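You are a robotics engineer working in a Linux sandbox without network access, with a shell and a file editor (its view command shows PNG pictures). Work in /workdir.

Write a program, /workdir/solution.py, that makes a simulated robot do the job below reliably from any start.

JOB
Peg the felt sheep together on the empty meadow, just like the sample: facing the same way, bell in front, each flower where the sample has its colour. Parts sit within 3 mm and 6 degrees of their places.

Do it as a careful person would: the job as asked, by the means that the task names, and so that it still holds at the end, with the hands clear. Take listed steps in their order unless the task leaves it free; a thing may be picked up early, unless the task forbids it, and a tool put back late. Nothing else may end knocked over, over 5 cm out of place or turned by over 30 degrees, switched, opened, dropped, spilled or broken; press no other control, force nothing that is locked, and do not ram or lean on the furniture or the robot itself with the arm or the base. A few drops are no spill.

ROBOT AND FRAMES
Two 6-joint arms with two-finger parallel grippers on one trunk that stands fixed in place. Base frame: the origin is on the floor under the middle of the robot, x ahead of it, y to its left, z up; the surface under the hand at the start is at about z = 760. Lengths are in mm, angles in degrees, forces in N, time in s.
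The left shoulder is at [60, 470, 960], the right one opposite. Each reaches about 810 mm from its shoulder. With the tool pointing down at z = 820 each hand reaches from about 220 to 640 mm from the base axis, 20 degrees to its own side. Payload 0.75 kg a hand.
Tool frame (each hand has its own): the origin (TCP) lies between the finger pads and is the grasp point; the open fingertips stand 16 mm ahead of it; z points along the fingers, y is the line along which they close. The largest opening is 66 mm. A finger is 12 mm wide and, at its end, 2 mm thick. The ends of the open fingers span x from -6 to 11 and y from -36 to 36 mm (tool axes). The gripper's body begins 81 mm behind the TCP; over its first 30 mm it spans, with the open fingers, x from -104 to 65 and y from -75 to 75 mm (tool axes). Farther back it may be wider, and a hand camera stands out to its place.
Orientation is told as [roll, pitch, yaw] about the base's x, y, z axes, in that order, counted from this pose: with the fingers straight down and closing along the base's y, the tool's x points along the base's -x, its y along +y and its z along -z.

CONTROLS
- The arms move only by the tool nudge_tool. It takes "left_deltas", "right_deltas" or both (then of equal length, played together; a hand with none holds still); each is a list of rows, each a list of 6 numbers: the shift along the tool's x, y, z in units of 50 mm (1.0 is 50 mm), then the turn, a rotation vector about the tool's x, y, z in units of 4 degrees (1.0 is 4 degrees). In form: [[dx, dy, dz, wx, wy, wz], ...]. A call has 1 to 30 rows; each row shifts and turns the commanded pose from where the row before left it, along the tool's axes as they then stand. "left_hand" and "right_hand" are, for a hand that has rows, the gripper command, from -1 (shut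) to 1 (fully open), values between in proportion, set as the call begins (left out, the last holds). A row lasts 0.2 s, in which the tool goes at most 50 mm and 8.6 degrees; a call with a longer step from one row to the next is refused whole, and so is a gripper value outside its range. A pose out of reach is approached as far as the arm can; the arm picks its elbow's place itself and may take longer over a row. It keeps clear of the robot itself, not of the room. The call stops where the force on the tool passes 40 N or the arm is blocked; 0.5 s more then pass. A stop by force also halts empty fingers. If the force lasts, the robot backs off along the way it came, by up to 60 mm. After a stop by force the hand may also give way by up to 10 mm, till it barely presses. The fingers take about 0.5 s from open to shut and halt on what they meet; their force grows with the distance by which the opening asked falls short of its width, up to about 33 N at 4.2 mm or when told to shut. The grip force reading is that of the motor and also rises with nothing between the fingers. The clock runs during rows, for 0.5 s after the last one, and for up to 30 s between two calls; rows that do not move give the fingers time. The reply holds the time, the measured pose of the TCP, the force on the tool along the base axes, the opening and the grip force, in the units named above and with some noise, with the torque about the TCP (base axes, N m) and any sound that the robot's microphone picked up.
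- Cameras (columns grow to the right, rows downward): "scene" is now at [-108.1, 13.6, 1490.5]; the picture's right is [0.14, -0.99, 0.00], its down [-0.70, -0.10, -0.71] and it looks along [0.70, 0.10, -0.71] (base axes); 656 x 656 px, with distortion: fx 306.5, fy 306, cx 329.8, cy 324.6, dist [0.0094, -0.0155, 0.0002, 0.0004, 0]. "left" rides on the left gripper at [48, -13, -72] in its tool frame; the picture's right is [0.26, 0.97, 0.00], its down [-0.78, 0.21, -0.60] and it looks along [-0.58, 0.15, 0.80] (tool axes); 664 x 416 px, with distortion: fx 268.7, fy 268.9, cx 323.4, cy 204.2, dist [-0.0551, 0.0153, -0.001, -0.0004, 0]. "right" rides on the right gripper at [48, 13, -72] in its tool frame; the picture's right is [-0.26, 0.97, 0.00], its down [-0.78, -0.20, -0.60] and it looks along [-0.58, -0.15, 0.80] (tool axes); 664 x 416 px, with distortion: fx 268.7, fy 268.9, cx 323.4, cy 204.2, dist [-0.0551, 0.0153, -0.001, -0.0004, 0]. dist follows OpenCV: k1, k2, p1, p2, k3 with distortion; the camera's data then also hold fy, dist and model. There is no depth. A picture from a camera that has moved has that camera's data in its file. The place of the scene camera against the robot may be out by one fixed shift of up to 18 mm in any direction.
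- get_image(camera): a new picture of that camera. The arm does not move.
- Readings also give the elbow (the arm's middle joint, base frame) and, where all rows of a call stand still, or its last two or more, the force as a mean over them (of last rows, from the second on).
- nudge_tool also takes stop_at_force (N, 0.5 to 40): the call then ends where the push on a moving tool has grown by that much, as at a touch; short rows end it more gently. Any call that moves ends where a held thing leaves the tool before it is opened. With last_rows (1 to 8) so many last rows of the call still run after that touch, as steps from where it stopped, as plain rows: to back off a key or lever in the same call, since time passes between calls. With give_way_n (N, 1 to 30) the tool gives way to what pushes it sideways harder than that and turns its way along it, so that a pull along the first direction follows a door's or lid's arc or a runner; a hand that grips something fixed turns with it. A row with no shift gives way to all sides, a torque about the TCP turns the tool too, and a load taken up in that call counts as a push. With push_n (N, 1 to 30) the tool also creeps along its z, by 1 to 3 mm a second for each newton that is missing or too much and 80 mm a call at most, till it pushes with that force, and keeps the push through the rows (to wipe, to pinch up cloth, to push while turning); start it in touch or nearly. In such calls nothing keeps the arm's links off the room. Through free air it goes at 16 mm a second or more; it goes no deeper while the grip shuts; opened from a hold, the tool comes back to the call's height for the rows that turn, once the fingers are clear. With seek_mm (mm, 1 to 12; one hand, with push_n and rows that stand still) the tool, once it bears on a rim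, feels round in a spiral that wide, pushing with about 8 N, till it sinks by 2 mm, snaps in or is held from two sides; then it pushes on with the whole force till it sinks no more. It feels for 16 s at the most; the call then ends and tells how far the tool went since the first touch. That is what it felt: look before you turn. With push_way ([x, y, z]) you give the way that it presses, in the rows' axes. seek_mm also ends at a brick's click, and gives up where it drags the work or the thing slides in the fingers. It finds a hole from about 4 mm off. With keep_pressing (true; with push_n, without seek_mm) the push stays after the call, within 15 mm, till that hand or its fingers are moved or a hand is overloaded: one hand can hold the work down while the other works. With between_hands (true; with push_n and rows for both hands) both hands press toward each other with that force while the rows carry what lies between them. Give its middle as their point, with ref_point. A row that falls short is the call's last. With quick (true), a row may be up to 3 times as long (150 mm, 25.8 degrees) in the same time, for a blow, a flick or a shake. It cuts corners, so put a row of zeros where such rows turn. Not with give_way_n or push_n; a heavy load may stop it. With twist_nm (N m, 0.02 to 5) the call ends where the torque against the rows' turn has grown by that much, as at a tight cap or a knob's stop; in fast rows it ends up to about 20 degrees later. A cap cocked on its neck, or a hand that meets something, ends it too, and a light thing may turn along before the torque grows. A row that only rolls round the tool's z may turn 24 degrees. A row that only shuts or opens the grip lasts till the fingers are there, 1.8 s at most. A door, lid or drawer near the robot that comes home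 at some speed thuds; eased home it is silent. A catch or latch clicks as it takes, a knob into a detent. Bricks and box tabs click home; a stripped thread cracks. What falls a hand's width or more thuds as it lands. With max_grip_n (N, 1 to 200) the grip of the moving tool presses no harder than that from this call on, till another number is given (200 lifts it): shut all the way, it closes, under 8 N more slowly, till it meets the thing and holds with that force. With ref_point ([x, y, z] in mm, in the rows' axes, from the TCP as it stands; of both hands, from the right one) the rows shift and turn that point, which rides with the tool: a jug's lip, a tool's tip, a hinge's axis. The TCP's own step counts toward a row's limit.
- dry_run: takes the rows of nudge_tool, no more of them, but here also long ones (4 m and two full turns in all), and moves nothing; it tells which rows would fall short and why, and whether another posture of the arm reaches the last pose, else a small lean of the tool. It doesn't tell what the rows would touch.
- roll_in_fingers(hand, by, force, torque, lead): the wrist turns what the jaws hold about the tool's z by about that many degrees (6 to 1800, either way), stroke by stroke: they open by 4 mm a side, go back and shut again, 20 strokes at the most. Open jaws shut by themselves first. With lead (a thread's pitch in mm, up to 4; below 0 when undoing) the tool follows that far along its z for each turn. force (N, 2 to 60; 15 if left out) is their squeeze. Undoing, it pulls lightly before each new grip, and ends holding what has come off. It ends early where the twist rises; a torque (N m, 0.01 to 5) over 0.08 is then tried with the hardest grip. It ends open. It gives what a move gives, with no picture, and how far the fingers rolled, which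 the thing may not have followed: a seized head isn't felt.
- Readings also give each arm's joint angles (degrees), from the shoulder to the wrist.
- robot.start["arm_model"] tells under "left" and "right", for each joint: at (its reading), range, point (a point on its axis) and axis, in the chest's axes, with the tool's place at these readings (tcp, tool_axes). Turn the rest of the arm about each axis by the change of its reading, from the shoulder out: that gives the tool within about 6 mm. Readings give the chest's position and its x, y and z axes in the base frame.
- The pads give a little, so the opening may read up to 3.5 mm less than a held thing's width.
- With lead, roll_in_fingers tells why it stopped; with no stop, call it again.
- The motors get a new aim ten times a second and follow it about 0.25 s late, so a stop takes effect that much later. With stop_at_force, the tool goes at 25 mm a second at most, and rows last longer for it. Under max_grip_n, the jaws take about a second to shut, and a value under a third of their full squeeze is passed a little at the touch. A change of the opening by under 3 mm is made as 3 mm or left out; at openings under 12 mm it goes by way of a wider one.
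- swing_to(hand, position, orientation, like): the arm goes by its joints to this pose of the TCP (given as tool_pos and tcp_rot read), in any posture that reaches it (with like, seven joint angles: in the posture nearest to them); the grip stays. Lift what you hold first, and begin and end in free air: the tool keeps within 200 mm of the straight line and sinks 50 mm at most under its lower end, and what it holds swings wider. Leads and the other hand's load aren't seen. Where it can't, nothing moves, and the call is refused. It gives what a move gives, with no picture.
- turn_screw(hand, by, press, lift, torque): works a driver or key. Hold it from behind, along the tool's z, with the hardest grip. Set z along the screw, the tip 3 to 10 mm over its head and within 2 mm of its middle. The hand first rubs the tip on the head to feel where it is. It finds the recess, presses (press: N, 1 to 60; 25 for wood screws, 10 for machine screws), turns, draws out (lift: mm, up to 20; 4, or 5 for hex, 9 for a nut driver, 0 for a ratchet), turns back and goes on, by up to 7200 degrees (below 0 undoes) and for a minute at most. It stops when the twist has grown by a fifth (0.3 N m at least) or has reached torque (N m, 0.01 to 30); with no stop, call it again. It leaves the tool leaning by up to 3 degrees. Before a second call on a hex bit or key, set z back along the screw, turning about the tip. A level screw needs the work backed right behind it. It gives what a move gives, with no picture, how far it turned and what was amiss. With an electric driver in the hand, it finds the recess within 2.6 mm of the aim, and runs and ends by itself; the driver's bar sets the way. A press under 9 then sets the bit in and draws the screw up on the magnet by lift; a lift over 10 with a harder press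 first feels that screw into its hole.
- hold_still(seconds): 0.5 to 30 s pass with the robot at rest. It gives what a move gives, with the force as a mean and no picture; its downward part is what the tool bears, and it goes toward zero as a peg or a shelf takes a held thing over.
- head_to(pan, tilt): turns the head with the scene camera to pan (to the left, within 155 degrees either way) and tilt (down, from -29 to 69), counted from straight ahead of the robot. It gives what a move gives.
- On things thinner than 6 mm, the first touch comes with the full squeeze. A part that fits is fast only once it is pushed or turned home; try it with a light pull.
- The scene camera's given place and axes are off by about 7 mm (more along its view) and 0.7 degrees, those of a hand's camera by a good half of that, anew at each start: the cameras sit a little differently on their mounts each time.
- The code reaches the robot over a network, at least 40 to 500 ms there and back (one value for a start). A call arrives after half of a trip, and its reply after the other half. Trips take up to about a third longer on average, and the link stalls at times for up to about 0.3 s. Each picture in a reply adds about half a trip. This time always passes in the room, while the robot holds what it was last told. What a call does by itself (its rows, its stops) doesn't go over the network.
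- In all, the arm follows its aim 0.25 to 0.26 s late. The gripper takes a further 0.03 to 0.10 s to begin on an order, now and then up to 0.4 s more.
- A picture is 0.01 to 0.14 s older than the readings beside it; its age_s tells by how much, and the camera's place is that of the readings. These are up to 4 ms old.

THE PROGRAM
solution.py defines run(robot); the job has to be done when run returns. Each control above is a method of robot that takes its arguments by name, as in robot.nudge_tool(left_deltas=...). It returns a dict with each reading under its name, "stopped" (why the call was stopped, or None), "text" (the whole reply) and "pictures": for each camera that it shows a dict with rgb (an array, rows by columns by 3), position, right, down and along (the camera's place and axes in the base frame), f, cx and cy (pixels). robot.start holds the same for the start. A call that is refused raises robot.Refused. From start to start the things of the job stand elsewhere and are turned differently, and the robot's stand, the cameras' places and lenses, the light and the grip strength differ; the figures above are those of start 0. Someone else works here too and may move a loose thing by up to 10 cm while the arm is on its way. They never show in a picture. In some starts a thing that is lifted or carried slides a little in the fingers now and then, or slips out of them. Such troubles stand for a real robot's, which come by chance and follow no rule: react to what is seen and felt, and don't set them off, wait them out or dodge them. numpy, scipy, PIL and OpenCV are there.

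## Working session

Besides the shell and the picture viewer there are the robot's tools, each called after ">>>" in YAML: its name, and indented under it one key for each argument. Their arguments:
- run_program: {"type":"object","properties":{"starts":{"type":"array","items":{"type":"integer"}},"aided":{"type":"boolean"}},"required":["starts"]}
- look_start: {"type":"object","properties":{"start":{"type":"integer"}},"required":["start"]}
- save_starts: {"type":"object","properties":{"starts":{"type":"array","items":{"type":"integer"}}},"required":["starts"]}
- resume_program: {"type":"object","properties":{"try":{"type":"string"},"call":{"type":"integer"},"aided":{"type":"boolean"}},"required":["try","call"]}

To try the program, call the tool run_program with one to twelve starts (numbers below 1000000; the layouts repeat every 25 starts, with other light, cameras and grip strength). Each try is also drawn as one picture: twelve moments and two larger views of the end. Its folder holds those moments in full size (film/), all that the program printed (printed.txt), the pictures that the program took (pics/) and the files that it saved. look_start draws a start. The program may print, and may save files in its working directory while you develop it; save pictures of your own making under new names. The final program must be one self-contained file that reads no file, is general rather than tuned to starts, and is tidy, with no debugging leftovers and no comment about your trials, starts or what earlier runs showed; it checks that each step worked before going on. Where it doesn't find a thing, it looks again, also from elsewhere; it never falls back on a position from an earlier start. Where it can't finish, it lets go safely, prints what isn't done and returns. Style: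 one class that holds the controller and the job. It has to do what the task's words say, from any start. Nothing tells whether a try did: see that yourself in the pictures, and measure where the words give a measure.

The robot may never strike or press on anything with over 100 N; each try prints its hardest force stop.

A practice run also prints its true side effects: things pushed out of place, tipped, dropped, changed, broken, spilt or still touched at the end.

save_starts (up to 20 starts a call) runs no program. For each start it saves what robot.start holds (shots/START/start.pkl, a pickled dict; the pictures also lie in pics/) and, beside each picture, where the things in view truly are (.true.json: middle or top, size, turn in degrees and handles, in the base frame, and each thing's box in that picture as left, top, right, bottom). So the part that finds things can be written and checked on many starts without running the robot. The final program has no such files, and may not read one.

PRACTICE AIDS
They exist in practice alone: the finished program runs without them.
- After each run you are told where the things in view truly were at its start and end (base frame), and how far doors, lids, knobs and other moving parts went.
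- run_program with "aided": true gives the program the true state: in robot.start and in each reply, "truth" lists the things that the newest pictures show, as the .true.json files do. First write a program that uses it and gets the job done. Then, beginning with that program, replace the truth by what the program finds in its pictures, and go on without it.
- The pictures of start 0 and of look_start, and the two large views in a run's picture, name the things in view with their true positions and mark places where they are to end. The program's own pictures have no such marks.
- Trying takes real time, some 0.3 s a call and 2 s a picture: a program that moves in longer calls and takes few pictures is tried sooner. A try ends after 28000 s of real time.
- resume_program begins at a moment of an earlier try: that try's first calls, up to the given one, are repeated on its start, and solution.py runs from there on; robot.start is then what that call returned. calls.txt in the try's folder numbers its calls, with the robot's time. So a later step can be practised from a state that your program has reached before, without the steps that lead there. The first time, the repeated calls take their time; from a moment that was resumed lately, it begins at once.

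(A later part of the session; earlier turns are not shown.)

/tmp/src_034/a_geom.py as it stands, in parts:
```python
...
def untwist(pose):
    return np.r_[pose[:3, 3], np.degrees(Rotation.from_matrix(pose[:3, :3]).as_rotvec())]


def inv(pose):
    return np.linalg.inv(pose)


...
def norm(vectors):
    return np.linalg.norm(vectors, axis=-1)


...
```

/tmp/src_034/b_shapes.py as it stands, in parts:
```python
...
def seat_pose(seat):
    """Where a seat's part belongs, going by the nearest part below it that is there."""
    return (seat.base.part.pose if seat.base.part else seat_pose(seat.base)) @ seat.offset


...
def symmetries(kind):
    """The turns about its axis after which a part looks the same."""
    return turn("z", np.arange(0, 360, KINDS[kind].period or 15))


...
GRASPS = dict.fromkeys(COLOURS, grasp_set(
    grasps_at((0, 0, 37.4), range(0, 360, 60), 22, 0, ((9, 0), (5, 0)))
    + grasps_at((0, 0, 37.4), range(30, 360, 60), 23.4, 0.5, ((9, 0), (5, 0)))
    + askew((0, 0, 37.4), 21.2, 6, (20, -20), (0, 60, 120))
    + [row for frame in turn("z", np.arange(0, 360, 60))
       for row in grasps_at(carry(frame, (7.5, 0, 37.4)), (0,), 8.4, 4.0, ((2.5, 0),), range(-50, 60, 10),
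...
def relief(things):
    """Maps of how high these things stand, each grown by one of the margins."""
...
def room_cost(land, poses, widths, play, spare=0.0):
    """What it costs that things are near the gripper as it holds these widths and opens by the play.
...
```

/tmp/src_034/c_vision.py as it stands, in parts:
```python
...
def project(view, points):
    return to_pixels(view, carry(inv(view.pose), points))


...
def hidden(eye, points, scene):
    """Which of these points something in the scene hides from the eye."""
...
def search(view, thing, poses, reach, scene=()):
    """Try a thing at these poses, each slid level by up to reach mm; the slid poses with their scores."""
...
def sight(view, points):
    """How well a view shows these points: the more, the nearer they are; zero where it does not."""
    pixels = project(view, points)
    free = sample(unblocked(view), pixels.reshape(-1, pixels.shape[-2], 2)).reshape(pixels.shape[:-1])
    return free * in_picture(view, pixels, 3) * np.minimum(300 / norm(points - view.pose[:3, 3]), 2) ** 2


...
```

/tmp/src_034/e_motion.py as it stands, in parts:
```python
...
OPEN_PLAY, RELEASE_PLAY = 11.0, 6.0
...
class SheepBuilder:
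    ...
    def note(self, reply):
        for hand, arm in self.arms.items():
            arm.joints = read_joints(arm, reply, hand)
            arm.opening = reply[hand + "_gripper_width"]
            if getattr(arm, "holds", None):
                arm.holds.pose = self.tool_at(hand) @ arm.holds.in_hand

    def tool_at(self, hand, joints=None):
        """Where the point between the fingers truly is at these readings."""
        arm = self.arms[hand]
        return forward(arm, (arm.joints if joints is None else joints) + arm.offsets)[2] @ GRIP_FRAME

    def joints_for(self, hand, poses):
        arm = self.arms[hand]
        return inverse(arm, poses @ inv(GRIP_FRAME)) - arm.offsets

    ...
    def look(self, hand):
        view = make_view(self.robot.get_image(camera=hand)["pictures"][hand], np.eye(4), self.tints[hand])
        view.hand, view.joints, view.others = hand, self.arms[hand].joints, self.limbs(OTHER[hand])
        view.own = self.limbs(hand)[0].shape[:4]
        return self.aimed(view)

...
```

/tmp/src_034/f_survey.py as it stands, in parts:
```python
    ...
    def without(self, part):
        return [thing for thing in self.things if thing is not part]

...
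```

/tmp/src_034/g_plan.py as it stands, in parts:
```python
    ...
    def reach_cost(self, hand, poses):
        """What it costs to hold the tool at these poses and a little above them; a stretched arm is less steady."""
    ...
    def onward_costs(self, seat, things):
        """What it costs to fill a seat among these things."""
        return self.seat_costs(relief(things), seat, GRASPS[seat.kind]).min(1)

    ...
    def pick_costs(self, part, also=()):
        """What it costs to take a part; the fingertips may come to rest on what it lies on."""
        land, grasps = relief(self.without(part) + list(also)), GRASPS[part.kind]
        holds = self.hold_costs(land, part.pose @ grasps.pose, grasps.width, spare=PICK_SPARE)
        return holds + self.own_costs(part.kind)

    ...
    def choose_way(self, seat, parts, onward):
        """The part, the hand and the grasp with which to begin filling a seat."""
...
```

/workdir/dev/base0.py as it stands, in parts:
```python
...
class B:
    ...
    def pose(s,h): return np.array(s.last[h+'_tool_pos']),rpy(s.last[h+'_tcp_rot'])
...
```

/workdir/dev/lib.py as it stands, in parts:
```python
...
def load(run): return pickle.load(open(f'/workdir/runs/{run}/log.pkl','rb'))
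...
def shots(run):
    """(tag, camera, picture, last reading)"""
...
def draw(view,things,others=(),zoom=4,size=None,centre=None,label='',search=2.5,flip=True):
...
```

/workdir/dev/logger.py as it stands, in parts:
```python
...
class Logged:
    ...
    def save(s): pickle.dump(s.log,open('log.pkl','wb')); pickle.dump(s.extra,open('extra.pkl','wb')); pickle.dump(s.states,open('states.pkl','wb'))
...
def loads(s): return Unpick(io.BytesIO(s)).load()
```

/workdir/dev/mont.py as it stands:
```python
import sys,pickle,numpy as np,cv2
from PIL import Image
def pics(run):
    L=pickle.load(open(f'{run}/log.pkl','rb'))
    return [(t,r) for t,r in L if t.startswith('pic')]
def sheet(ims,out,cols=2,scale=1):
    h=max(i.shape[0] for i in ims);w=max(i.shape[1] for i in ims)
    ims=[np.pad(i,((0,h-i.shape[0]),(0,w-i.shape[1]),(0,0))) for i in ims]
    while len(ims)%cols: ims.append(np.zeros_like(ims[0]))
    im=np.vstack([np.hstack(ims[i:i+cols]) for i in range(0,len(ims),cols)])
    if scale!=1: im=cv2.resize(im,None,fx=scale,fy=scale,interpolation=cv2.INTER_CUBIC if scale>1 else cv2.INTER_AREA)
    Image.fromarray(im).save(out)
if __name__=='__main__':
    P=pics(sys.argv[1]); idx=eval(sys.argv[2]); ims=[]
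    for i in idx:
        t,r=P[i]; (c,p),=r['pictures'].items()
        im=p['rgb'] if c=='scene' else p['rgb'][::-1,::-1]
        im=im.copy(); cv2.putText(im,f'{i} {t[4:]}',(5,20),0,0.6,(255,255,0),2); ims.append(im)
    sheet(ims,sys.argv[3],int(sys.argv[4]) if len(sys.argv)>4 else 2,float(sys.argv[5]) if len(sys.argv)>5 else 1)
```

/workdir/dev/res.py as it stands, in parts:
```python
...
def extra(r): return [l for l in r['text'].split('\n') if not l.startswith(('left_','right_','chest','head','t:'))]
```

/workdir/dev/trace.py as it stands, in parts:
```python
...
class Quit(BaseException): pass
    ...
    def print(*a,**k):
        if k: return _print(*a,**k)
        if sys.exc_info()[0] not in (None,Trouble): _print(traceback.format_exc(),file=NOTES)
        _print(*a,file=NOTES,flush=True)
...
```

```bash
cd /workdir && cat > /tmp/t126.py <<'EOF'
exec(open('/workdir/dev/lib.py').read())
exec(open('/workdir/dev/logger.py').read())
S=dict(pickle.load(open(f'/workdir/runs/034_start126/states.pkl','rb')))
b=loads(S[93]);seat=b.seats[0]
parts=[p for p in b.loose if p.kind==seat.kind]
on=b.onward_costs(seat,b.things);w=b.choose_way(seat,parts,on);print(w.cost,w.hand,untwist(w.pose))
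print('seat',untwist(seat_pose(seat)),seat.depth,seat.peck)
ex=pickle.load(open('/workdir/runs/034_start126/extra.pkl','rb'))
sh=shots('034_start126')
for tag,views,things,others,point in ex:
    if tag=='hold yellow':
        last=sh[views[0]['index']][3]
        b.note(last)
        ih=inv(b.tool_at('left'))@things[0]['pose']
        tools=seat_pose(seat)@symmetries('yellow')@inv(ih)
        print(untwist(inv(ih)).round(1))
        print('  reach',b.reach_cost('left',tools),'room',room_cost(relief(b.without(parts[0])),tools,np.full(len(tools),22.),RELEASE_PLAY,seat.depth-seat.peck))
tools=seat_pose(seat)@symmetries('yellow')@w.pose
print('  reach',b.reach_cost('left',tools),'room',room_cost(relief(b.without(parts[0])),tools,np.full(len(tools),22.),RELEASE_PLAY,seat.depth-seat.peck))
EOF
python /tmp/t126.py 2>&1 | head -50
```

```text
1.4261638582876437 left [ -0.61   1.05  44.29  85.59 148.25  -7.49]
seat [ 602.23   28.78  766.      0.     -0.   -126.18] 14 3.5
[ -0.5   2.6  44.7  87.7 148.7 -10.5]
  reach [inf inf inf inf inf inf] room (array([0., 0., 0., 0., 0., 0.]), array([-0., -0., -0., -0., -0., -0.]))
[ -0.    2.1  45.4  86.1 148.8 -10.2]
  reach [inf inf inf inf inf inf] room (array([0., 0., 0., 0., 0., 0.]), array([-0., -0., -0., -0., -0., -0.]))
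[ -1.8  -1.2  45.  -84.  147.8   4. ]
  reach [inf inf inf inf inf inf] room (array([0., 0., 0., 0., 0., 0.]), array([-0., -0., -0., -0., -0., -0.]))
[ -0.2   1.7  45.4  87.3 148.4  -9.9]
  reach [inf inf inf inf inf inf] room (array([0., 0., 0., 0., 0., 0.]), array([-0., -0., -0., -0., -0., -0.]))
[   2.4   -0.9   44.1 -177.4    0.5   18.4]
  reach [inf inf inf inf inf inf] room (array([0., 0., 0., 0., 0., 0.]), array([-0., -0., -0., -0., -0., -0.]))
[  1.1   1.   46.4 153.5  86.  -14.3]
  reach [inf inf inf inf inf inf] room (array([0., 0., 0., 0., 0., 0.]), array([-0., -0., -0., -0., -0., -0.]))
[   0.5   -2.1   45.7 -150.    89.8   11.9]
  reach [inf inf inf inf inf inf] room (array([0., 0., 0., 0., 0., 0.]), array([-0., -0., -0., -0., -0., -0.]))
[ -2.2   0.9  45.9   1.2 170.4  -3.3]
  reach [inf inf inf inf inf inf] room (array([0., 0., 0., 0., 0., 0.]), array([-0., -0., -0., -0., -0., -0.]))
[  1.4   1.   45.  152.4  87.6 -13.1]
  reach [inf inf inf inf inf inf] room (array([0., 0., 0., 0., 0., 0.]), array([-0., -0., -0., -0., -0., -0.]))
[  -0.4   -0.2   47.  -150.9   89.5   10.5]
  reach [inf inf inf inf inf inf] room (array([0., 0., 0., 0., 0., 0.]), array([-0., -0., -0., -0., -0., -0.]))
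[ -2.2   1.   44.8   1.  171.5  -3.4]
  reach [inf inf inf inf inf inf] room (array([0., 0., 0., 0., 0., 0.]), array([-0., -0., -0., -0., -0., -0.]))
[  1.1   1.1  46.2 151.   86.3 -11.4]
  reach [inf inf inf inf inf inf] room (array([0., 0., 0., 0., 0., 0.]), array([-0., -0., -0., -0., -0., -0.]))
[ -0.4   0.6  44.9   1.3 170.9  -1.5]
  reach [inf inf inf inf inf inf] room (array([0., 0., 0., 0., 0., 0.]), array([-0., -0., -0., -0., -0., -0.]))
[  1.6   0.8  44.4 153.1  88.1 -14.6]
  reach [inf inf inf inf inf inf] room (array([0., 0., 0., 0., 0., 0.]), array([-0., -0., -0., -0., -0., -0.]))
  reach [inf inf inf inf inf inf] room (array([0., 0., 0., 0., 0., 0.]), array([-0., -0., -0., -0., -0., -0.]))
```

```bash
cd /workdir && grep -n "^def inverse" -A45 src/a_geom.py; cat >> /tmp/t126.py <<'EOF'
print(b.joints_for('left',tools)); print(b.arms['left'].range.T)
b=loads(S[93])
print(b.reach_cost('left',tools)); print(b.joints_for('left',tools))
G=GRASPS['yellow']
k=np.argmin(np.abs(G.pose-w.pose).sum((1,2)));print(k,on[:,k],b.pick_costs(b.loose[[p.kind for p in b.loose].index('yellow')])[:,k])
print(np.isfinite(on).sum(1), on.min(1))
EOF
python /tmp/t126.py 2>&1 | tail -22
```

```text
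131:def inverse(arm, tool):
132-    """Joint angles with the elbow up and the wrist bent down; NaN where out of reach."""
133-    reach = tool[..., :3, 3] - arm.tool * tool[..., :3, 2] - arm.shoulder
134-    azimuth = np.degrees(np.arctan2(reach[..., 1], reach[..., 0]))
135-    with np.errstate(invalid="ignore"):
136-        bend = np.arccos((norm(reach) ** 2 - arm.upper ** 2 - arm.fore ** 2) / (2 * arm.upper * arm.fore))
137-    upper = np.degrees(np.arctan2(norm(reach[..., :2]), reach[..., 2])
138-                       - np.arctan2(arm.fore * np.sin(bend), arm.upper + arm.fore * np.cos(bend)))
139-    bend = np.degrees(bend)
140-    rest = turn("y", -upper - bend) @ turn("z", -azimuth) @ tool
141-    return np.stack([
142-        arm.sense * azimuth, upper - arm.crank, bend + arm.crank,
143-        arm.sense * np.degrees(np.arctan2(rest[..., 1, 2], rest[..., 0, 2])),
144-        np.degrees(np.arccos(np.clip(rest[..., 2, 2], -1, 1))),
145-        arm.sense * np.degrees(np.arctan2(rest[..., 2, 1], -rest[..., 2, 0]))], -1)
146-
147-
148-def senses(path):
149-    """For each step of a path, the way in which each joint turns or has last turned."""
150-    ways = [np.zeros(6)]
151-    for step in np.diff(path, axis=0):
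152-        ways.append(np.where(np.abs(step) > 0.004, np.sign(step), ways[-1]))
153-    return np.array(ways[1:])
154-
155-
156-def read_pose(reply, hand):
157-    roll, pitch, yaw = reply[hand + "_tcp_rot"]
158-    return (shift(*reply[hand + "_tool_pos"]) @ turn("z", yaw) @ turn("y", pitch) @ turn("x", roll)
159-            @ turn("y", 180.0))
160-
161-
162-def read_joints(arm, reply, hand):
163-    """The joint angles that agree best with the rounded readings of both the joints and the tool."""
164-    joints = np.delete(reply[hand + "_joint angles"], 2)
165-    here, *moved = forward(arm, joints + np.r_[np.zeros((1, 6)), 0.01 * np.eye(6)])[2]
166-    weights = np.array([1, 1, 1, 0.7, 0.7, 0.7])
167-    rows = np.array([difference(pose, here) * weights / 0.01 for pose in moved]).T
168-    return joints + np.linalg.solve(rows.T @ rows + 2 * np.eye(6),
169-                                    rows.T @ (difference(read_pose(reply, hand), here) * weights))
[ -0.4   0.6  44.9   1.3 170.9  -1.5]
  reach [inf inf inf inf inf inf] room (array([0., 0., 0., 0., 0., 0.]), array([-0., -0., -0., -0., -0., -0.]))
[  1.6   0.8  44.4 153.1  88.1 -14.6]
  reach [inf inf inf inf inf inf] room (array([0., 0., 0., 0., 0., 0.]), array([-0., -0., -0., -0., -0., -0.]))
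  reach [inf inf inf inf inf inf] room (array([0., 0., 0., 0., 0., 0.]), array([-0., -0., -0., -0., -0., -0.]))
[[38.47   nan   nan   nan   nan   nan]
 [37.19   nan   nan   nan   nan   nan]
 [38.6    nan   nan   nan   nan   nan]
 [41.39   nan   nan   nan   nan   nan]
 [42.55   nan   nan   nan   nan   nan]
 [41.05   nan   nan   nan   nan   nan]]
[[-175. -104.    2. -175. -105. -175.]
 [ 175.   70.  178.  175.  126.  175.]]
[inf inf inf inf inf inf]
[[38.47   nan   nan   nan   nan   nan]
 [37.19   nan   nan   nan   nan   nan]
 [38.6    nan   nan   nan   nan   nan]
 [41.39   nan   nan   nan   nan   nan]
 [42.55   nan   nan   nan   nan   nan]
 [41.05   nan   nan   nan   nan   nan]]
728 [1.38  inf] [0.04  inf]
[318 204] [1.08 1.89]
```

```bash
cd /workdir && cat > /tmp/t126b.py <<'EOF'
exec(open('/workdir/dev/lib.py').read())
exec(open('/workdir/dev/logger.py').read())
S=dict(pickle.load(open(f'/workdir/runs/034_start126/states.pkl','rb')))
b=loads(S[93])
for seat in b.seats:
    grasps=GRASPS[seat.kind]
    tools = (seat_pose(seat) @ symmetries(seat.kind)[:, None] @ grasps.pose).reshape(-1, 4, 4)
    keys = tools.reshape(-1, 16) @ np.sqrt(np.arange(2, 18))
    _, first, same = np.unique(keys.round(5), return_index=True, return_inverse=True)
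    bad=np.abs(tools[first][same]-tools).max((1,2))>1e-3
    t=time.time();_, f2, s2 = np.unique(tools.reshape(-1,16).round(3), axis=0, return_index=True, return_inverse=True)
    print(seat.kind,len(tools),len(first),'bad',bad.sum(),np.flatnonzero(bad)[:8]%len(grasps.width),len(f2),s2.shape,round(time.time()-t,3))
print(np.__version__)
EOF
python /tmp/t126b.py 2>&1 | tail -22
```

```text
yellow 13752 2255 bad 6 [296 152   8 728 584 440] 2256 (13752,) 0.017
leg 131904 5496 bad 0 [] 5496 (131904,) 0.237
leg 131904 5495 bad 24 [4943 4727 4511 4295 4079 3863 3647 3431] 5496 (131904,) 0.214
pink 13752 2255 bad 6 [296 152   8 728 584 440] 2256 (13752,) 0.018
leg 131904 5495 bad 24 [4943 4727 4511 4295 4079 3863 3647 3431] 5496 (131904,) 0.235
leg 131904 5495 bad 24 [4943 4727 4511 4295 4079 3863 3647 3431] 5496 (131904,) 0.251
blue 13752 2255 bad 6 [296 152   8 728 584 440] 2256 (13752,) 0.02
orange 13752 2255 bad 6 [296 152   8 728 584 440] 2256 (13752,) 0.02
body 504 496 bad 0 [] 496 (504,) 0.001
tuft 105408 5232 bad 0 [] 5232 (105408,) 0.187
collar 2880 2860 bad 0 [] 2860 (2880,) 0.002
head 1368 1344 bad 0 [] 1344 (1368,) 0.001
ear 2888 2873 bad 1 [2842] 2874 (2888,) 0.002
ear 2888 2874 bad 0 [] 2874 (2888,) 0.003
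tuft 105408 5232 bad 0 [] 5232 (105408,) 0.187
2.3.5
```

```bash
cd /workdir && cat > /tmp/earstat.py <<'EOF'
import glob,re,numpy as np
np.set_printoptions(precision=1,suppress=True,linewidth=200)
rows=[]
for f in sorted(glob.glob('runs/03[0-4]_*/notes.txt')):
    L=open(f).read().split('\n')
    for i,l in enumerate(L):
        if 'SINK' in l and l.endswith('True'):
            j=i
            while 'PRESS' not in L[j]: j-=1
            if 'PRESS ear' not in L[j]: continue
            k=j
            while 'onward' not in L[k]: k-=1
            if L[k].rstrip().endswith('True)'): continue
            num=lambda s:np.array([float(x) for x in s.split()])
            P=[num(x) for x in re.findall(r'\[([-\d\. e]+)\]',L[j])]
            m=next(x for x in L[j:i] if 'meas' in x)
            M=[num(x) for x in re.findall(r'\[([-\d\. e]+)\]',m)]
            S=[num(x) for x in re.findall(r'\[([-\d\. e]+)\]',l)]
            nxt=next(x for x in L[i:] if 'DONE' in x or 'looking again' in x)
            print(f[5:17],'kin',P[1],'vis',S[1],'as %.1f'%np.hypot(*S[1][:2]),'dz %.1f'%(S[1][2]-P[1][2]),'turn',M[-1][3:],'m',re.search(r' m ([\d\.]+)',m)[1],'OK' if 'DONE' in nxt else 'BAD')
EOF
python /tmp/earstat.py > /tmp/earstat.txt; grep -c OK /tmp/earstat.txt; grep BAD /tmp/earstat.txt; echo; python - <<'EOF'
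import re,numpy as np
R=[]
for l in open('/tmp/earstat.txt'):
    t=[float(x) for x in re.search(r'turn \[(.*?)\]',l)[1].split()]
    R.append((float(re.search(r'as ([\d\.]+)',l)[1]),float(re.search(r'dz ([-\d\.]+)',l)[1]),abs(t[0]),abs(t[1]),'OK' in l))
R=np.array(R);ok=R[R[:,4]>0]
for i,n in enumerate(['aside','dz','roll','pitch']): print(n,np.sort(ok[:,i])[-8:],np.sort(ok[:,i])[:6])
EOF
```

```text
67
031_start61/ kin [ 0.2 -1.  -3.5] vis [ 1.1 -0.7 -4.7] as 1.3 dz -1.2 turn [2.1 7.7 1.3] m 0.85 BAD
034_start127 kin [ 0.7 -1.3 -3.5] vis [ 0.3 -3.5 -7.6] as 3.5 dz -4.1 turn [12.   0.6  2.9] m 0.72 BAD

aside [2.  2.1 2.2 2.5 2.6 2.6 3.  3.3] [0.  0.1 0.1 0.1 0.2 0.2]
dz [0.9 0.9 0.9 1.1 1.1 1.3 1.3 1.8] [-1.5 -1.3 -1.1 -0.9 -0.8 -0.8]
roll [ 4.8  6.5  7.2  7.3  7.4  9.8 11.4 13.2] [0.  0.  0.1 0.1 0.1 0.2]
pitch [ 3.   3.1  3.4  3.9  4.   6.7  8.7 10.3] [0.  0.  0.  0.1 0.1 0.1]
```

View /workdir/runs/034_start127/film.png

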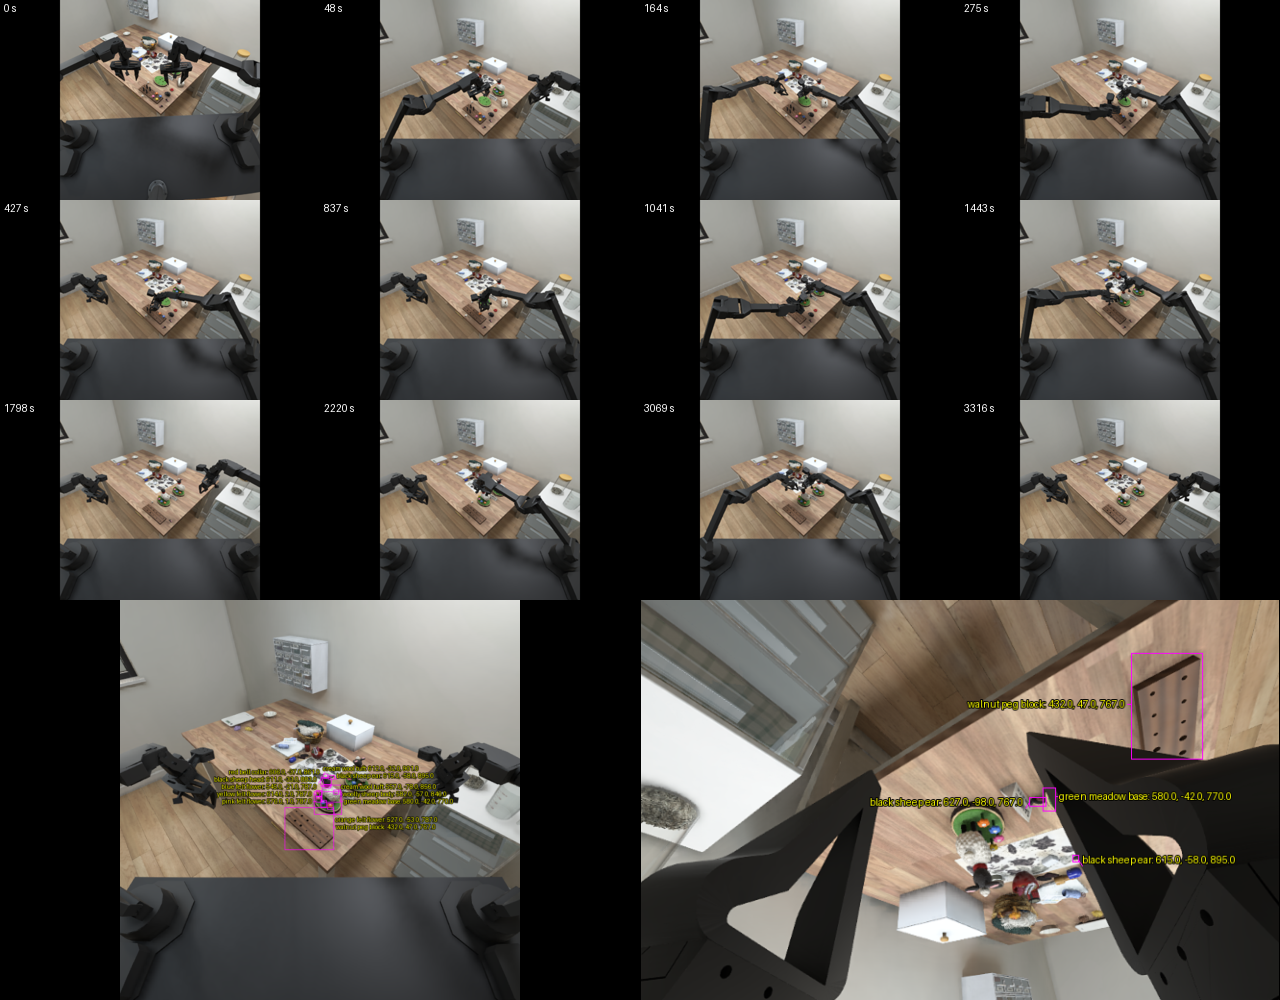

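```bash
cd /workdir && cat > /tmp/allstat.py <<'EOF'
import glob,re,numpy as np,collections
np.set_printoptions(precision=1,suppress=True,linewidth=200)
D=collections.defaultdict(list)
for f in sorted(glob.glob('runs/03[1-4]_*/notes.txt')):
    L=open(f).read().split('\n')
    for i,l in enumerate(L):
        if 'SINK' in l and l.endswith('True'):
            j=i
            while 'PRESS' not in L[j]: j-=1
            kind=L[j].split()[1]
            if kind in('yellow','pink','blue','orange'): kind='flower'
            num=lambda s:np.array([float(x) for x in s.split()])
            P=[num(x) for x in re.findall(r'\[([-\d\. e]+)\]',L[j])]
            S=[num(x) for x in re.findall(r'\[([-\d\. e]+)\]',l)]
            nxt=next(x for x in L[i:] if 'DONE' in x or 'looking again' in x)
            D[kind].append(S[1][2]-P[1][2])
            if 'DONE' not in nxt: print(f,kind,P[1],S[1],nxt)
for k,v in D.items(): print(k,len(v),np.sort(v)[:8],np.sort(v)[-5:])
EOF
python /tmp/allstat.py; cat dev/v2.py | head -50; grep -n "^def spots_of" -A40 src/c_vision.py;  grep -n "^def vote" -A25 src/c_vision.py; grep -n "^def best_views" -A22 src/c_vision.py; grep -n "^def recognise" -A32 src/c_vision.py; grep -n "^def rate" -A25 src/c_vision.py
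```

```text
runs/031_start61/notes.txt ear [ 0.2 -1.  -3.5] [ 1.1 -0.7 -4.7] the ear part is not seen where it should be; looking again
runs/034_start125/notes.txt tuft [  1.6   1.6 -10.1] [ -0.7   0.4 -10.1] the tuft part does not sit well; looking again
runs/034_start127/notes.txt ear [ 0.7 -1.3 -3.5] [ 0.3 -3.5 -7.6] the ear part does not sit well; looking again
flower 157 [-0.8 -0.7 -0.7 -0.6 -0.6 -0.6 -0.6 -0.5] [0.7 0.7 0.9 0.9 0.9]
leg 143 [-1.5 -1.3 -1.1 -0.9 -0.8 -0.7 -0.6 -0.6] [1.  1.  1.  1.  1.7]
body 36 [-0.9 -0.8 -0.7 -0.5 -0.4 -0.4 -0.3 -0.2] [0.4 0.4 0.5 0.7 0.8]
tuft 77 [-1.6 -1.5 -1.4 -1.2 -1.1 -1.1 -1.1 -1. ] [0.7 0.9 1.  1.1 1.4]
collar 35 [-1.8 -0.8 -0.8 -0.5 -0.4 -0.4 -0.2  0. ] [1.6 2.  2.5 2.7 2.8]
head 34 [-0.4 -0.4 -0.4 -0.3 -0.3 -0.2 -0.1 -0.1] [0.7 1.  1.1 1.3 1.3]
ear 87 [-4.1 -1.5 -1.3 -1.2 -1.2 -1.1 -0.9 -0.9] [1.1 1.1 1.3 1.3 1.8]
exec(open('dev/lib.py').read())
S=[]
for a in sys.argv[2:]:
    run,lo,hi=a.split(':')
    S+=snaps(run,lambda t,i:int(lo)<=i<=int(hi))
print([(s.tag,s.views[0].index) for s in S])
snapsheet(S,'v_a.png',cols=4,mm=int(sys.argv[1]),px=340)
380:def spots_of(views, stuff, height, radius, credit=lambda spots: 1, step=2.5):
381-    """Places on a level where the views agree on a blob of this stuff, the clearest first."""
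382-    grid = np.stack(np.broadcast_arrays(np.arange(140, 880, step)[:, None], np.arange(-450, 450, step), height), -1)
383-    votes = vote(views, stuff, grid)
384-    blobs = ndimage.gaussian_filter(votes, 0.65 * radius / step) - ndimage.gaussian_filter(votes, 1.8 * radius / step)
385-    peaks = (blobs == ndimage.maximum_filter(blobs, int(2 * radius / step) | 1)) & (blobs > 0.03)
386-    return grid[peaks][np.argsort(-blobs[peaks] * credit(grid[peaks]) ** 4)]
387-
388-
389-def best_views(views, point, scene, count=5):
390-    """The views that show the place round a point best."""
391-    points = point + np.r_[np.zeros((1, 3)), ring(18, count=4)]
392-    worth = [np.mean(sight(view, points) * (1 - 0.9 * hidden(view.pose[:3, 3], points, scene))) for view in views]
393-    return [views[k] for k in np.argsort(worth)[::-1][:count] if worth[k] > 0.12]
394-
395-
396-def rate(views, thing, scene):
397-    """How well a fitted thing explains the pictures, from 0 to 1."""
398-    contrast = [slide(view, thing, [thing, *scene, *view.fingers], 1)[1] for view in views]
399-    return float(np.sqrt(thing.match * max(np.mean(contrast), 0)))
400-
401-
402-def peg_shown(views, thing, scene):
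403-    """How many more points on the outline of a thing's peg are found in the pictures than are missed."""
404-    total = 0.0
405-    for view in views:
406-        line = outline(view, thing, [thing, *scene, *view.fingers])
407-        if np.any(line.stuff == "peg"):
408-            offsets, clear = find_edges(view, line, 2.5)
409-            total += np.sum((np.minimum(2 * clear, 1) * (np.abs(offsets) < 1.5) - 0.4)[line.stuff == "peg"])
410-    return total
411-
412-
413-def aim_peg(views, tuft, poses, scene):
414-    """Of a tuft's own pose and these others, the one that shows most of its peg; a peg is likelier to point down."""
415-    def worth(thing):
416-        return peg_shown(views, thing, scene) - 0.04 * angle_between(thing.pose[:3, 2], UP) + 4 * (thing is own)
417-
418-    own, *others = (place(tuft.shape, pose, (2, 2, 1, 6, 6, 6)) for pose in [tuft.pose, *poses])
419-    tries = [own] + sorted(others, key=worth)[-8:]
420-    for thing in tries:
370:def vote(views, stuff, points):
371-    """How well the views agree that this stuff is at each of these points."""
372-    votes, weights = 0.0, 0.15
373-    for view in views:
374-        weight = sight(view, points)
375-        votes = votes + weight * np.sqrt(likeness(view, stuff, project(view, points)))
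376-        weights = weights + weight
377-    return (votes / weights) ** 2
378-
379-
380-def spots_of(views, stuff, height, radius, credit=lambda spots: 1, step=2.5):
381-    """Places on a level where the views agree on a blob of this stuff, the clearest first."""
382-    grid = np.stack(np.broadcast_arrays(np.arange(140, 880, step)[:, None], np.arange(-450, 450, step), height), -1)
383-    votes = vote(views, stuff, grid)
384-    blobs = ndimage.gaussian_filter(votes, 0.65 * radius / step) - ndimage.gaussian_filter(votes, 1.8 * radius / step)
385-    peaks = (blobs == ndimage.maximum_filter(blobs, int(2 * radius / step) | 1)) & (blobs > 0.03)
386-    return grid[peaks][np.argsort(-blobs[peaks] * credit(grid[peaks]) ** 4)]
387-
388-
389-def best_views(views, point, scene, count=5):
390-    """The views that show the place round a point best."""
391-    points = point + np.r_[np.zeros((1, 3)), ring(18, count=4)]
392-    worth = [np.mean(sight(view, points) * (1 - 0.9 * hidden(view.pose[:3, 3], points, scene))) for view in views]
393-    return [views[k] for k in np.argsort(worth)[::-1][:count] if worth[k] > 0.12]
394-
395-
389:def best_views(views, point, scene, count=5):
390-    """The views that show the place round a point best."""
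391-    points = point + np.r_[np.zeros((1, 3)), ring(18, count=4)]
392-    worth = [np.mean(sight(view, points) * (1 - 0.9 * hidden(view.pose[:3, 3], points, scene))) for view in views]
393-    return [views[k] for k in np.argsort(worth)[::-1][:count] if worth[k] > 0.12]
394-
395-
396-def rate(views, thing, scene):
397-    """How well a fitted thing explains the pictures, from 0 to 1."""
398-    contrast = [slide(view, thing, [thing, *scene, *view.fingers], 1)[1] for view in views]
399-    return float(np.sqrt(thing.match * max(np.mean(contrast), 0)))
400-
401-
402-def peg_shown(views, thing, scene):
403-    """How many more points on the outline of a thing's peg are found in the pictures than are missed."""
404-    total = 0.0
405-    for view in views:
406-        line = outline(view, thing, [thing, *scene, *view.fingers])
407-        if np.any(line.stuff == "peg"):
408-            offsets, clear = find_edges(view, line, 2.5)
409-            total += np.sum((np.minimum(2 * clear, 1) * (np.abs(offsets) < 1.5) - 0.4)[line.stuff == "peg"])
410-    return total
411-
434:def recognise(views, shape, poses, scene, floor=-np.inf, doubt=USUAL_DOUBT, reach=8):
435-    """The shape fitted from the likeliest of these poses, with its rating."""
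436-    tries = []
437-    if views:
438-        tried = [search(view, place(shape, None, floor=floor), poses, reach, scene) for view in views[:3]]
439-        for trials in sorted(zip(*tried), key=lambda trials: -sum(trial.score for trial in trials))[:3]:
440-            thing = place(shape, max(trials, key=lambda trial: trial.score).pose, doubt, floor)
441-            fit(views, [thing], scene, (7, 4, 2.5, 2))
442-            thing.rating = rate(views, thing, scene)
443-            tries.append(thing)
444-    return max(tries, key=lambda thing: thing.rating, default=Record(rating=0.0))
396:def rate(views, thing, scene):
397-    """How well a fitted thing explains the pictures, from 0 to 1."""
398-    contrast = [slide(view, thing, [thing, *scene, *view.fingers], 1)[1] for view in views]
399-    return float(np.sqrt(thing.match * max(np.mean(contrast), 0)))
400-
401-
402-def peg_shown(views, thing, scene):
403-    """How many more points on the outline of a thing's peg are found in the pictures than are missed."""
404-    total = 0.0
405-    for view in views:
406-        line = outline(view, thing, [thing, *scene, *view.fingers])
407-        if np.any(line.stuff == "peg"):
408-            offsets, clear = find_edges(view, line, 2.5)
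409-            total += np.sum((np.minimum(2 * clear, 1) * (np.abs(offsets) < 1.5) - 0.4)[line.stuff == "peg"])
410-    return total
411-
412-
413-def aim_peg(views, tuft, poses, scene):
414-    """Of a tuft's own pose and these others, the one that shows most of its peg; a peg is likelier to point down."""
415-    def worth(thing):
416-        return peg_shown(views, thing, scene) - 0.04 * angle_between(thing.pose[:3, 2], UP) + 4 * (thing is own)
417-
418-    own, *others = (place(tuft.shape, pose, (2, 2, 1, 6, 6, 6)) for pose in [tuft.pose, *poses])
419-    tries = [own] + sorted(others, key=worth)[-8:]
420-    for thing in tries:
421-        fit(views, [thing], scene, (4, 2.5, 2))
```

```bash
cd /workdir && cat > /tmp/t127.py <<'EOF'
exec(open('/workdir/dev/lib.py').read())
exec(open('/workdir/dev/logger.py').read())
run='034_start127'
S=dict(pickle.load(open(f'/workdir/runs/{run}/states.pkl','rb')))
print(sorted(S))
L=load(run);sh=shots(run)
idx=[i for i,(t,r) in enumerate(L) if t.startswith('pic')]
def views_between(b,lo,hi):
    out=[]
    for k,i in enumerate(idx):
        if lo<=i<hi:
            tag,h,p,last=sh[k]
            b.note(last)
            class R:
                def get_image(s,camera): return dict(L[i][1],pictures={h:p})
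            b.robot=R();out.append(b.look(h))
    return out
if __name__=='__main__':
    b=loads(S[807])
    V=views_between(b,807,852);print(len(V))
    P=np.array([627,-98,767.])
    print([untwist(t.pose).round() for t in b.fixtures])
    tiles=[]
    for v in V:
        c=project(v,P[None])[0];d=norm(v.pose[:3,3]-P)
        im=draw(v,[],zoom=d/100*1.2,size=250/(d/100*1.2),centre=c,label=f'{v.hand} d{d:.0f} s{float(sight(v,P[None])[0]):.2f} hid{float(hidden(v.pose[:3,3],P[None],b.things)[0]):.0f}')
        tiles.append(cv2.resize(im,(250,250)))
    while len(tiles)%6: tiles.append(tiles[0]*0)
    Image.fromarray(np.vstack([np.hstack(tiles[i:i+6]) for i in range(0,len(tiles),6)])).save('/workdir/v_a.png')
EOF
python /tmp/t127.py; grep -n "def look" -A22 src/e_motion.py;grep -n "def viewpoint" -A32 src/e_motion.py; grep -n "^def sight" -A10 src/c_vision.py; grep -n "^def hidden" -A22 src/*.py
```

```text
[33, 70, 108, 159, 210, 249, 299, 335, 372, 396, 455, 517, 565, 586, 623, 645, 748, 768, 807, 852, 895, 936, 1017]
15
[array([ 711., -205.,  760.,   -0.,   -0., -146.]), array([ 626., -146.,  762.,   -2.,   -1.,   44.])]
252:    def look(self, hand):
253-        view = make_view(self.robot.get_image(camera=hand)["pictures"][hand], np.eye(4), self.tints[hand])
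254-        view.hand, view.joints, view.others = hand, self.arms[hand].joints, self.limbs(OTHER[hand])
255-        view.own = self.limbs(hand)[0].shape[:4]
256-        return self.aimed(view)
257-
258-    def aimed(self, view):
259-        """Give a view its camera's pose and the fingers that block it, as the arm is now known."""
260-        tool = self.tool_at(view.hand, view.joints)
261-        view.pose, view.fingers = tool @ self.arms[view.hand].mount, [place(view.own, tool)] + view.others
262-        return view
263-
264-    def viewpoint(self, hand, sights, distance, penalty, seen=()):
265-        """A pose from which the hand's camera has a clear view of these points, if there is one.
266-
267-        The penalty rates the direction from the points to the camera; the seen things do not count as in the way."""
268-        arm, target = self.arms[hand], np.mean(sights, 0)
269-        poses, costs = [], []
270-        for angle, farther in itertools.product((14, 32, 48), (1.0, 1.25, 1.55, 2.0, 2.6)):
271-            back = CAMERA_TURNS[:, :3, :3] @ turn("y", -angle)[:3, 2] * -1
272-            pose = CAMERA_TURNS.copy()
273-            pose[:, :3, 3] = target + back * distance * farther - pose[:, :3, :3] @ arm.mount[:3, 3]
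274-            effort = np.abs(np.nan_to_num(self.joints_for(hand, pose)) - arm.joints)[:, 3:].sum(1) / 500
264:    def viewpoint(self, hand, sights, distance, penalty, seen=()):
265-        """A pose from which the hand's camera has a clear view of these points, if there is one.
266-
267-        The penalty rates the direction from the points to the camera; the seen things do not count as in the way."""
268-        arm, target = self.arms[hand], np.mean(sights, 0)
269-        poses, costs = [], []
270-        for angle, farther in itertools.product((14, 32, 48), (1.0, 1.25, 1.55, 2.0, 2.6)):
271-            back = CAMERA_TURNS[:, :3, :3] @ turn("y", -angle)[:3, 2] * -1
272-            pose = CAMERA_TURNS.copy()
273-            pose[:, :3, 3] = target + back * distance * farther - pose[:, :3, :3] @ arm.mount[:3, 3]
274-            effort = np.abs(np.nan_to_num(self.joints_for(hand, pose)) - arm.joints)[:, 3:].sum(1) / 500
275-            poses.append(pose)
276-            costs.append(self.strain(hand, pose) + penalty(back) + 1.5 * (farther - 1) + effort)
277-        poses, costs = np.concatenate(poses), np.concatenate(costs)
278-        costs[lowest(gripper(FULL_OPEN), poses) < TABLE + 40] = np.inf
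279-        points, other, swept = self.obstacles(), self.other_arm(hand), self.other_arm(hand, (-25, 0, 25))
280-        screens = [thing for thing in self.things if thing not in seen] + self.limbs(OTHER[hand])
281-        best, blocked = (None, np.inf), 0
282-        for k in np.argsort(costs)[:1200]:
283-            if costs[k] >= best[1] or blocked > 25:
284-                break
285-            joints, eye = self.joints_for(hand, poses[k]), carry(poses[k], arm.mount[:3, 3])
286-            if self.room(hand, joints, swept, 30) >= 30 and self.room(hand, joints, points, 20) >= 20:
287-                cost = costs[k] + 4 * hidden(eye, sights, screens + [place(gripper(FULL_OPEN)[:4], poses[k])]).mean()
288-                if cost < best[1] and self.free_route(hand, joints, np.r_[points, other]) is not None:
289-                    best = (poses[k], cost)
290-                blocked += cost < best[1]
291-        return best[0]
363:def sight(view, points):
364-    """How well a view shows these points: the more, the nearer they are; zero where it does not."""
365-    pixels = project(view, points)
366-    free = sample(unblocked(view), pixels.reshape(-1, pixels.shape[-2], 2)).reshape(pixels.shape[:-1])
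367-    return free * in_picture(view, pixels, 3) * np.minimum(300 / norm(points - view.pose[:3, 3]), 2) ** 2
368-
369-
370-def vote(views, stuff, points):
371-    """How well the views agree that this stuff is at each of these points."""
372-    votes, weights = 0.0, 0.15
373-    for view in views:
src/c_vision.py:139:def hidden(eye, points, scene):
src/c_vision.py-140-    """Which of these points something in the scene hides from the eye."""
src/c_vision.py-141-    depth = norm(points - eye)
src/c_vision.py-142-    ways = (points - eye) / depth[:, None]
src/c_vision.py-143-    result = np.zeros(len(points), bool)
src/c_vision.py-144-    for thing in scene:
src/c_vision.py-145-        for piece in thing.shape:
src/c_vision.py-146-            if piece.solid:
src/c_vision.py-147-                result |= hit_depths(eye, ways, thing.pose, piece) < depth - 1.5
src/c_vision.py-148-    return result
src/c_vision.py-149-
src/c_vision.py-150-
src/c_vision.py-151-def outline(view, thing, scene, spacing=2.5):
src/c_vision.py-152-    """Points on the outlines of a thing's pieces which nothing in the scene hides."""
src/c_vision.py-153-    eye = view.pose[:3, 3]
src/c_vision.py-154-    found = []
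src/c_vision.py-155-    for index, piece in enumerate(thing.shape):
src/c_vision.py-156-        points = carry(thing.pose, piece.points)
src/c_vision.py-157-        local = carry(inv(view.pose), points)
src/c_vision.py-158-        if piece.stuff is None or local[:, 2].min() < 15:
src/c_vision.py-159-            continue
src/c_vision.py-160-        if piece.facing is not None and angle_between(thing.pose[:3, :3] @ piece.facing, eye - points[0]) > 76:
src/c_vision.py-161-            continue
```

View /workdir/v_a.png

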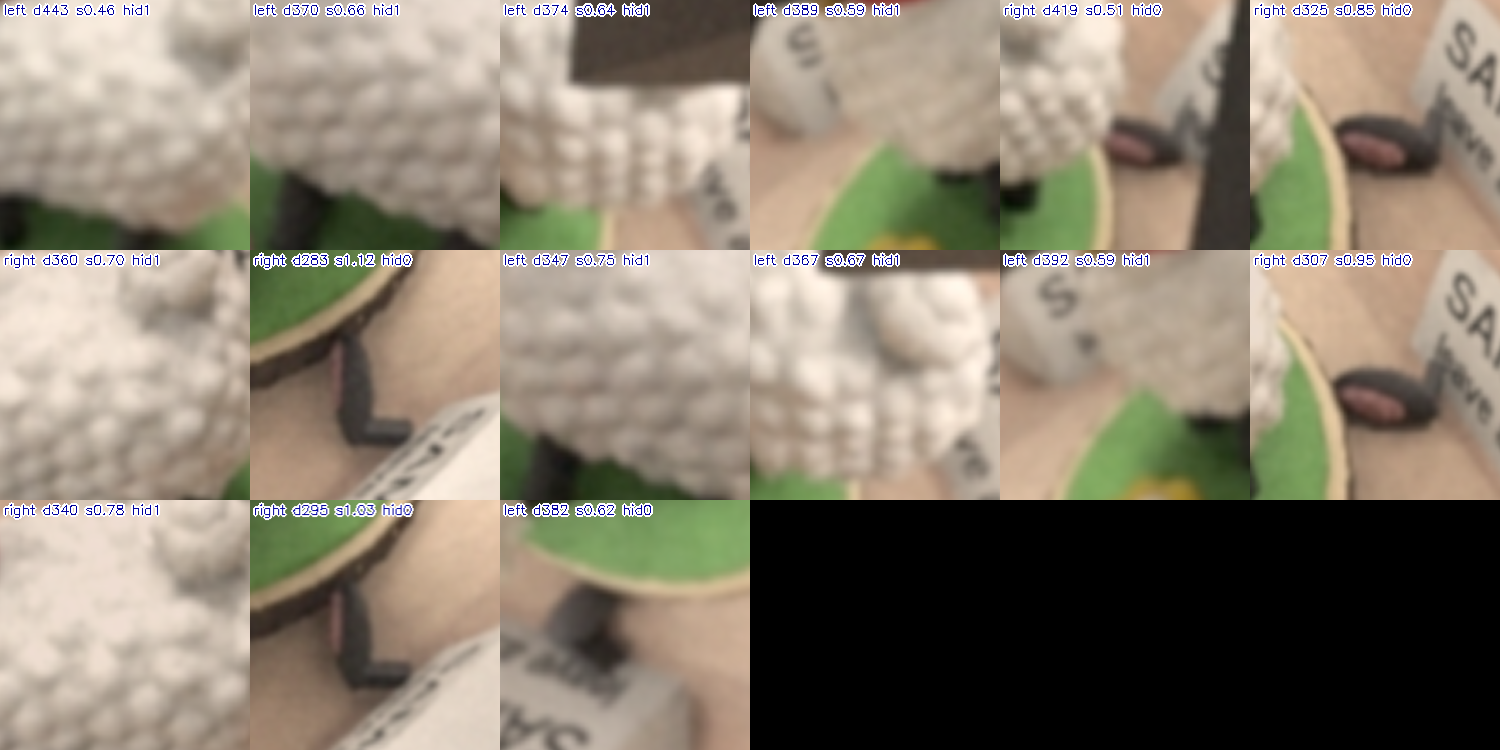

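```bash
cd /workdir && grep -n "^def unblocked" -B2 -A16 src/c_vision.py; grep -n "^def likeness" -A14 src/c_vision.py; grep -n "spots_of(\|vote(\|unblocked(" src/*.py; grep -n "^def piece" -A16 src/*.py; grep -n "^KINDS" -A26 src/b_shapes.py; cat dev/ed.py
```

```text
351-
352-
353:def unblocked(view):
354-    """A map of the pixels that the robot does not cover."""
355-    if "unblocked" not in view.maps:
356-        grid = np.stack(np.meshgrid(np.arange(4, view.size[0], 8), np.arange(4, view.size[1], 8)), -1)
357-        ways, eye = rays(view, grid), view.pose[:3, 3]
358-        free = ~hidden(eye, eye + 900 * ways, view.fingers).reshape(grid.shape[:2])
359-        view.maps["unblocked"] = cv2.resize(cv2.erode(free.astype(np.uint8), np.ones((3, 3))), tuple(view.size))
360-    return view.maps["unblocked"]
361-
362-
363-def sight(view, points):
364-    """How well a view shows these points: the more, the nearer they are; zero where it does not."""
365-    pixels = project(view, points)
366-    free = sample(unblocked(view), pixels.reshape(-1, pixels.shape[-2], 2)).reshape(pixels.shape[:-1])
367-    return free * in_picture(view, pixels, 3) * np.minimum(300 / norm(points - view.pose[:3, 3]), 2) ** 2
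368-
369-
81:def likeness(view, stuff, pixels):
82-    """How much these pixels look like this stuff, from 0 to 1."""
83-    return sample(stuff_map(view, stuff), pixels) / np.float32(255)
84-
85-
86-def dark(light, zero, one):
87-    return ramp(np.log(light + 5), np.log(zero + 5), np.log(one + 5))
88-
89-
90-def darker_than_around(light, size):
91-    around = cv2.morphologyEx(light, cv2.MORPH_CLOSE, np.ones((size, size), np.uint8))
92-    return (light + 4) / (around + 4)
93-
94-
95-PLAIN_WOOD, WOOD_COLOUR = np.array([1.19, 1.0, 0.82]), np.array([200.0, 160.0, 130.0], np.float32)
src/c_vision.py:353:def unblocked(view):
src/c_vision.py:366:    free = sample(unblocked(view), pixels.reshape(-1, pixels.shape[-2], 2)).reshape(pixels.shape[:-1])
src/c_vision.py:370:def vote(views, stuff, points):
src/c_vision.py:380:def spots_of(views, stuff, height, radius, credit=lambda spots: 1, step=2.5):
src/c_vision.py:383:    votes = vote(views, stuff, grid)
src/f_survey.py:70:        spots = [spots_of(views, colour, TABLE + 43, 10)[:3] for colour in COLOURS]
src/f_survey.py:80:        facing = int(np.argmax(vote(views, "black", heads)))
src/f_survey.py:130:            for spot in [spot for spot in spots_of(views, "grass", TABLE + MEADOW_TOP, 55)[:3]
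src/f_survey.py:223:            spots = (spot for spot in spots_of(views, stuff, level + height, info.radius, self.credit)
src/f_survey.py:266:        for spot in [spot for spot in spots_of(views, "wool", TABLE + 14, 22) if self.unclaimed(spot)][:3]:
src/b_shapes.py:10:def piece(points, stuff, facing=None, on=0, trust=1.0, like=None):
src/b_shapes.py-11-    points = np.array(points, float)
src/b_shapes.py-12-    centre = (points.min(0) + points.max(0)) / 2
src/b_shapes.py-13-    solid = facing is None
src/b_shapes.py-14-    return Record(points=points, stuff=stuff, like=like or stuff, on=on, trust=trust, solid=solid, cloud=None,
src/b_shapes.py-15-                  facing=None if solid else np.array(facing, float), centre=centre,
src/b_shapes.py-16-                  radius=norm(points - centre).max(),
src/b_shapes.py-17-                  planes=np.unique(ConvexHull(points).equations.round(4), axis=0) if solid else None)
src/b_shapes.py-18-
src/b_shapes.py-19-
src/b_shapes.py-20-def ring(a, b=None, z=0.0, x=0.0, y=0.0, count=20):
src/b_shapes.py-21-    angle = np.linspace(0, 2 * np.pi, count, endpoint=False)
src/b_shapes.py-22-    grow = 2 / (1 + np.cos(np.pi / count))
src/b_shapes.py-23-    return np.c_[x + grow * a * np.cos(angle), y + grow * (b or a) * np.sin(angle), np.full(count, z)]
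src/b_shapes.py-24-
src/b_shapes.py-25-
src/b_shapes.py-26-def turned(*profile, x=0.0, y=0.0):
194:KINDS = dict(
195-    body=new_kind("wool", (0, 0, 21), 28, 360, 20, [(0, 90), (0, -90), (90, 0), (-90, 0), (-155, 0)]),
196-    **{colour: new_kind(colour, (0, 0, 37), 10, 60, 11, [(0, 78), (180, 0)]) for colour in COLOURS},
197-    collar=new_kind("red", (0, 0, 5), 14, 360, 8, [(0, 90)]),
198-    head=new_kind("black", (0, 0, 15), 18, 360, 15,
199-                  [(0, 90), (0, -90), (0, 180), (-20, 0), (0, 45), (0, -45), (0, 135), (0, -135)]),
200-    leg=new_kind("black", (0, 0, 32), 6, 0, 20, [(90, 0)]),
201-    ear=new_kind("skin black", (0, 10, 13), 9, 360, 9, [(73, 0), (-73, 0), (180, 0)],
202-                 usual=[(12.6, -28.4), (-12.6, -28.4)], tipping=[(0, -65), (0, -80), (0, 20)]),
203-    tuft=new_kind("wool", (0, 0, 19.7), 9, 0, 6, [(70, 0)], tipping=[(90, 0), (115, 0), (140, 0), (165, 0)]))
204-
205-
206-def tilt_of(pose):
207-    """The pitch and the roll of a pose."""
208-    return np.degrees(np.arctan2(-pose[2, 0], pose[2, 2])), np.degrees(np.arcsin(np.clip(pose[2, 1], -1, 1)))
209-
210-
211-def resting(kind, tilts, spot, level, step=20):
212-    """Poses in which a part of this kind may rest on a level with its main blob over a spot."""
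213-    info, poses = KINDS[kind], []
214-    for pitch, roll in tilts:
215-        period = info.period if (pitch, roll) in ((0, 0), (180, 0)) else 360
216-        for yaw in np.arange(0, max(period, 1), step):
217-            pose = turn("z", yaw) @ turn("x", roll) @ turn("y", pitch)
218-            poses.append(shift(*(spot[:2] - carry(pose, info.middle)[:2]), level - lowest(SHAPES[kind], pose)) @ pose)
219-    return poses
220-
def sub(f,a,b):
    s=open(f).read();assert s.count(a)==1,(f,a,s.count(a));open(f,'w').write(s.replace(a,b))
def between(f,a,b,new):
    s=open(f).read();assert s.count(a)==1,(f,a,s.count(a));i=s.index(a);j=s.index(b,i+1) if b else len(s);open(f,'w').write(s[:i]+new+s[j:])
A,B,C,E,F,G,H=['/workdir/src/'+n+'.py' for n in 'a_geom b_shapes c_vision e_motion f_survey g_plan h_job'.split()]
```

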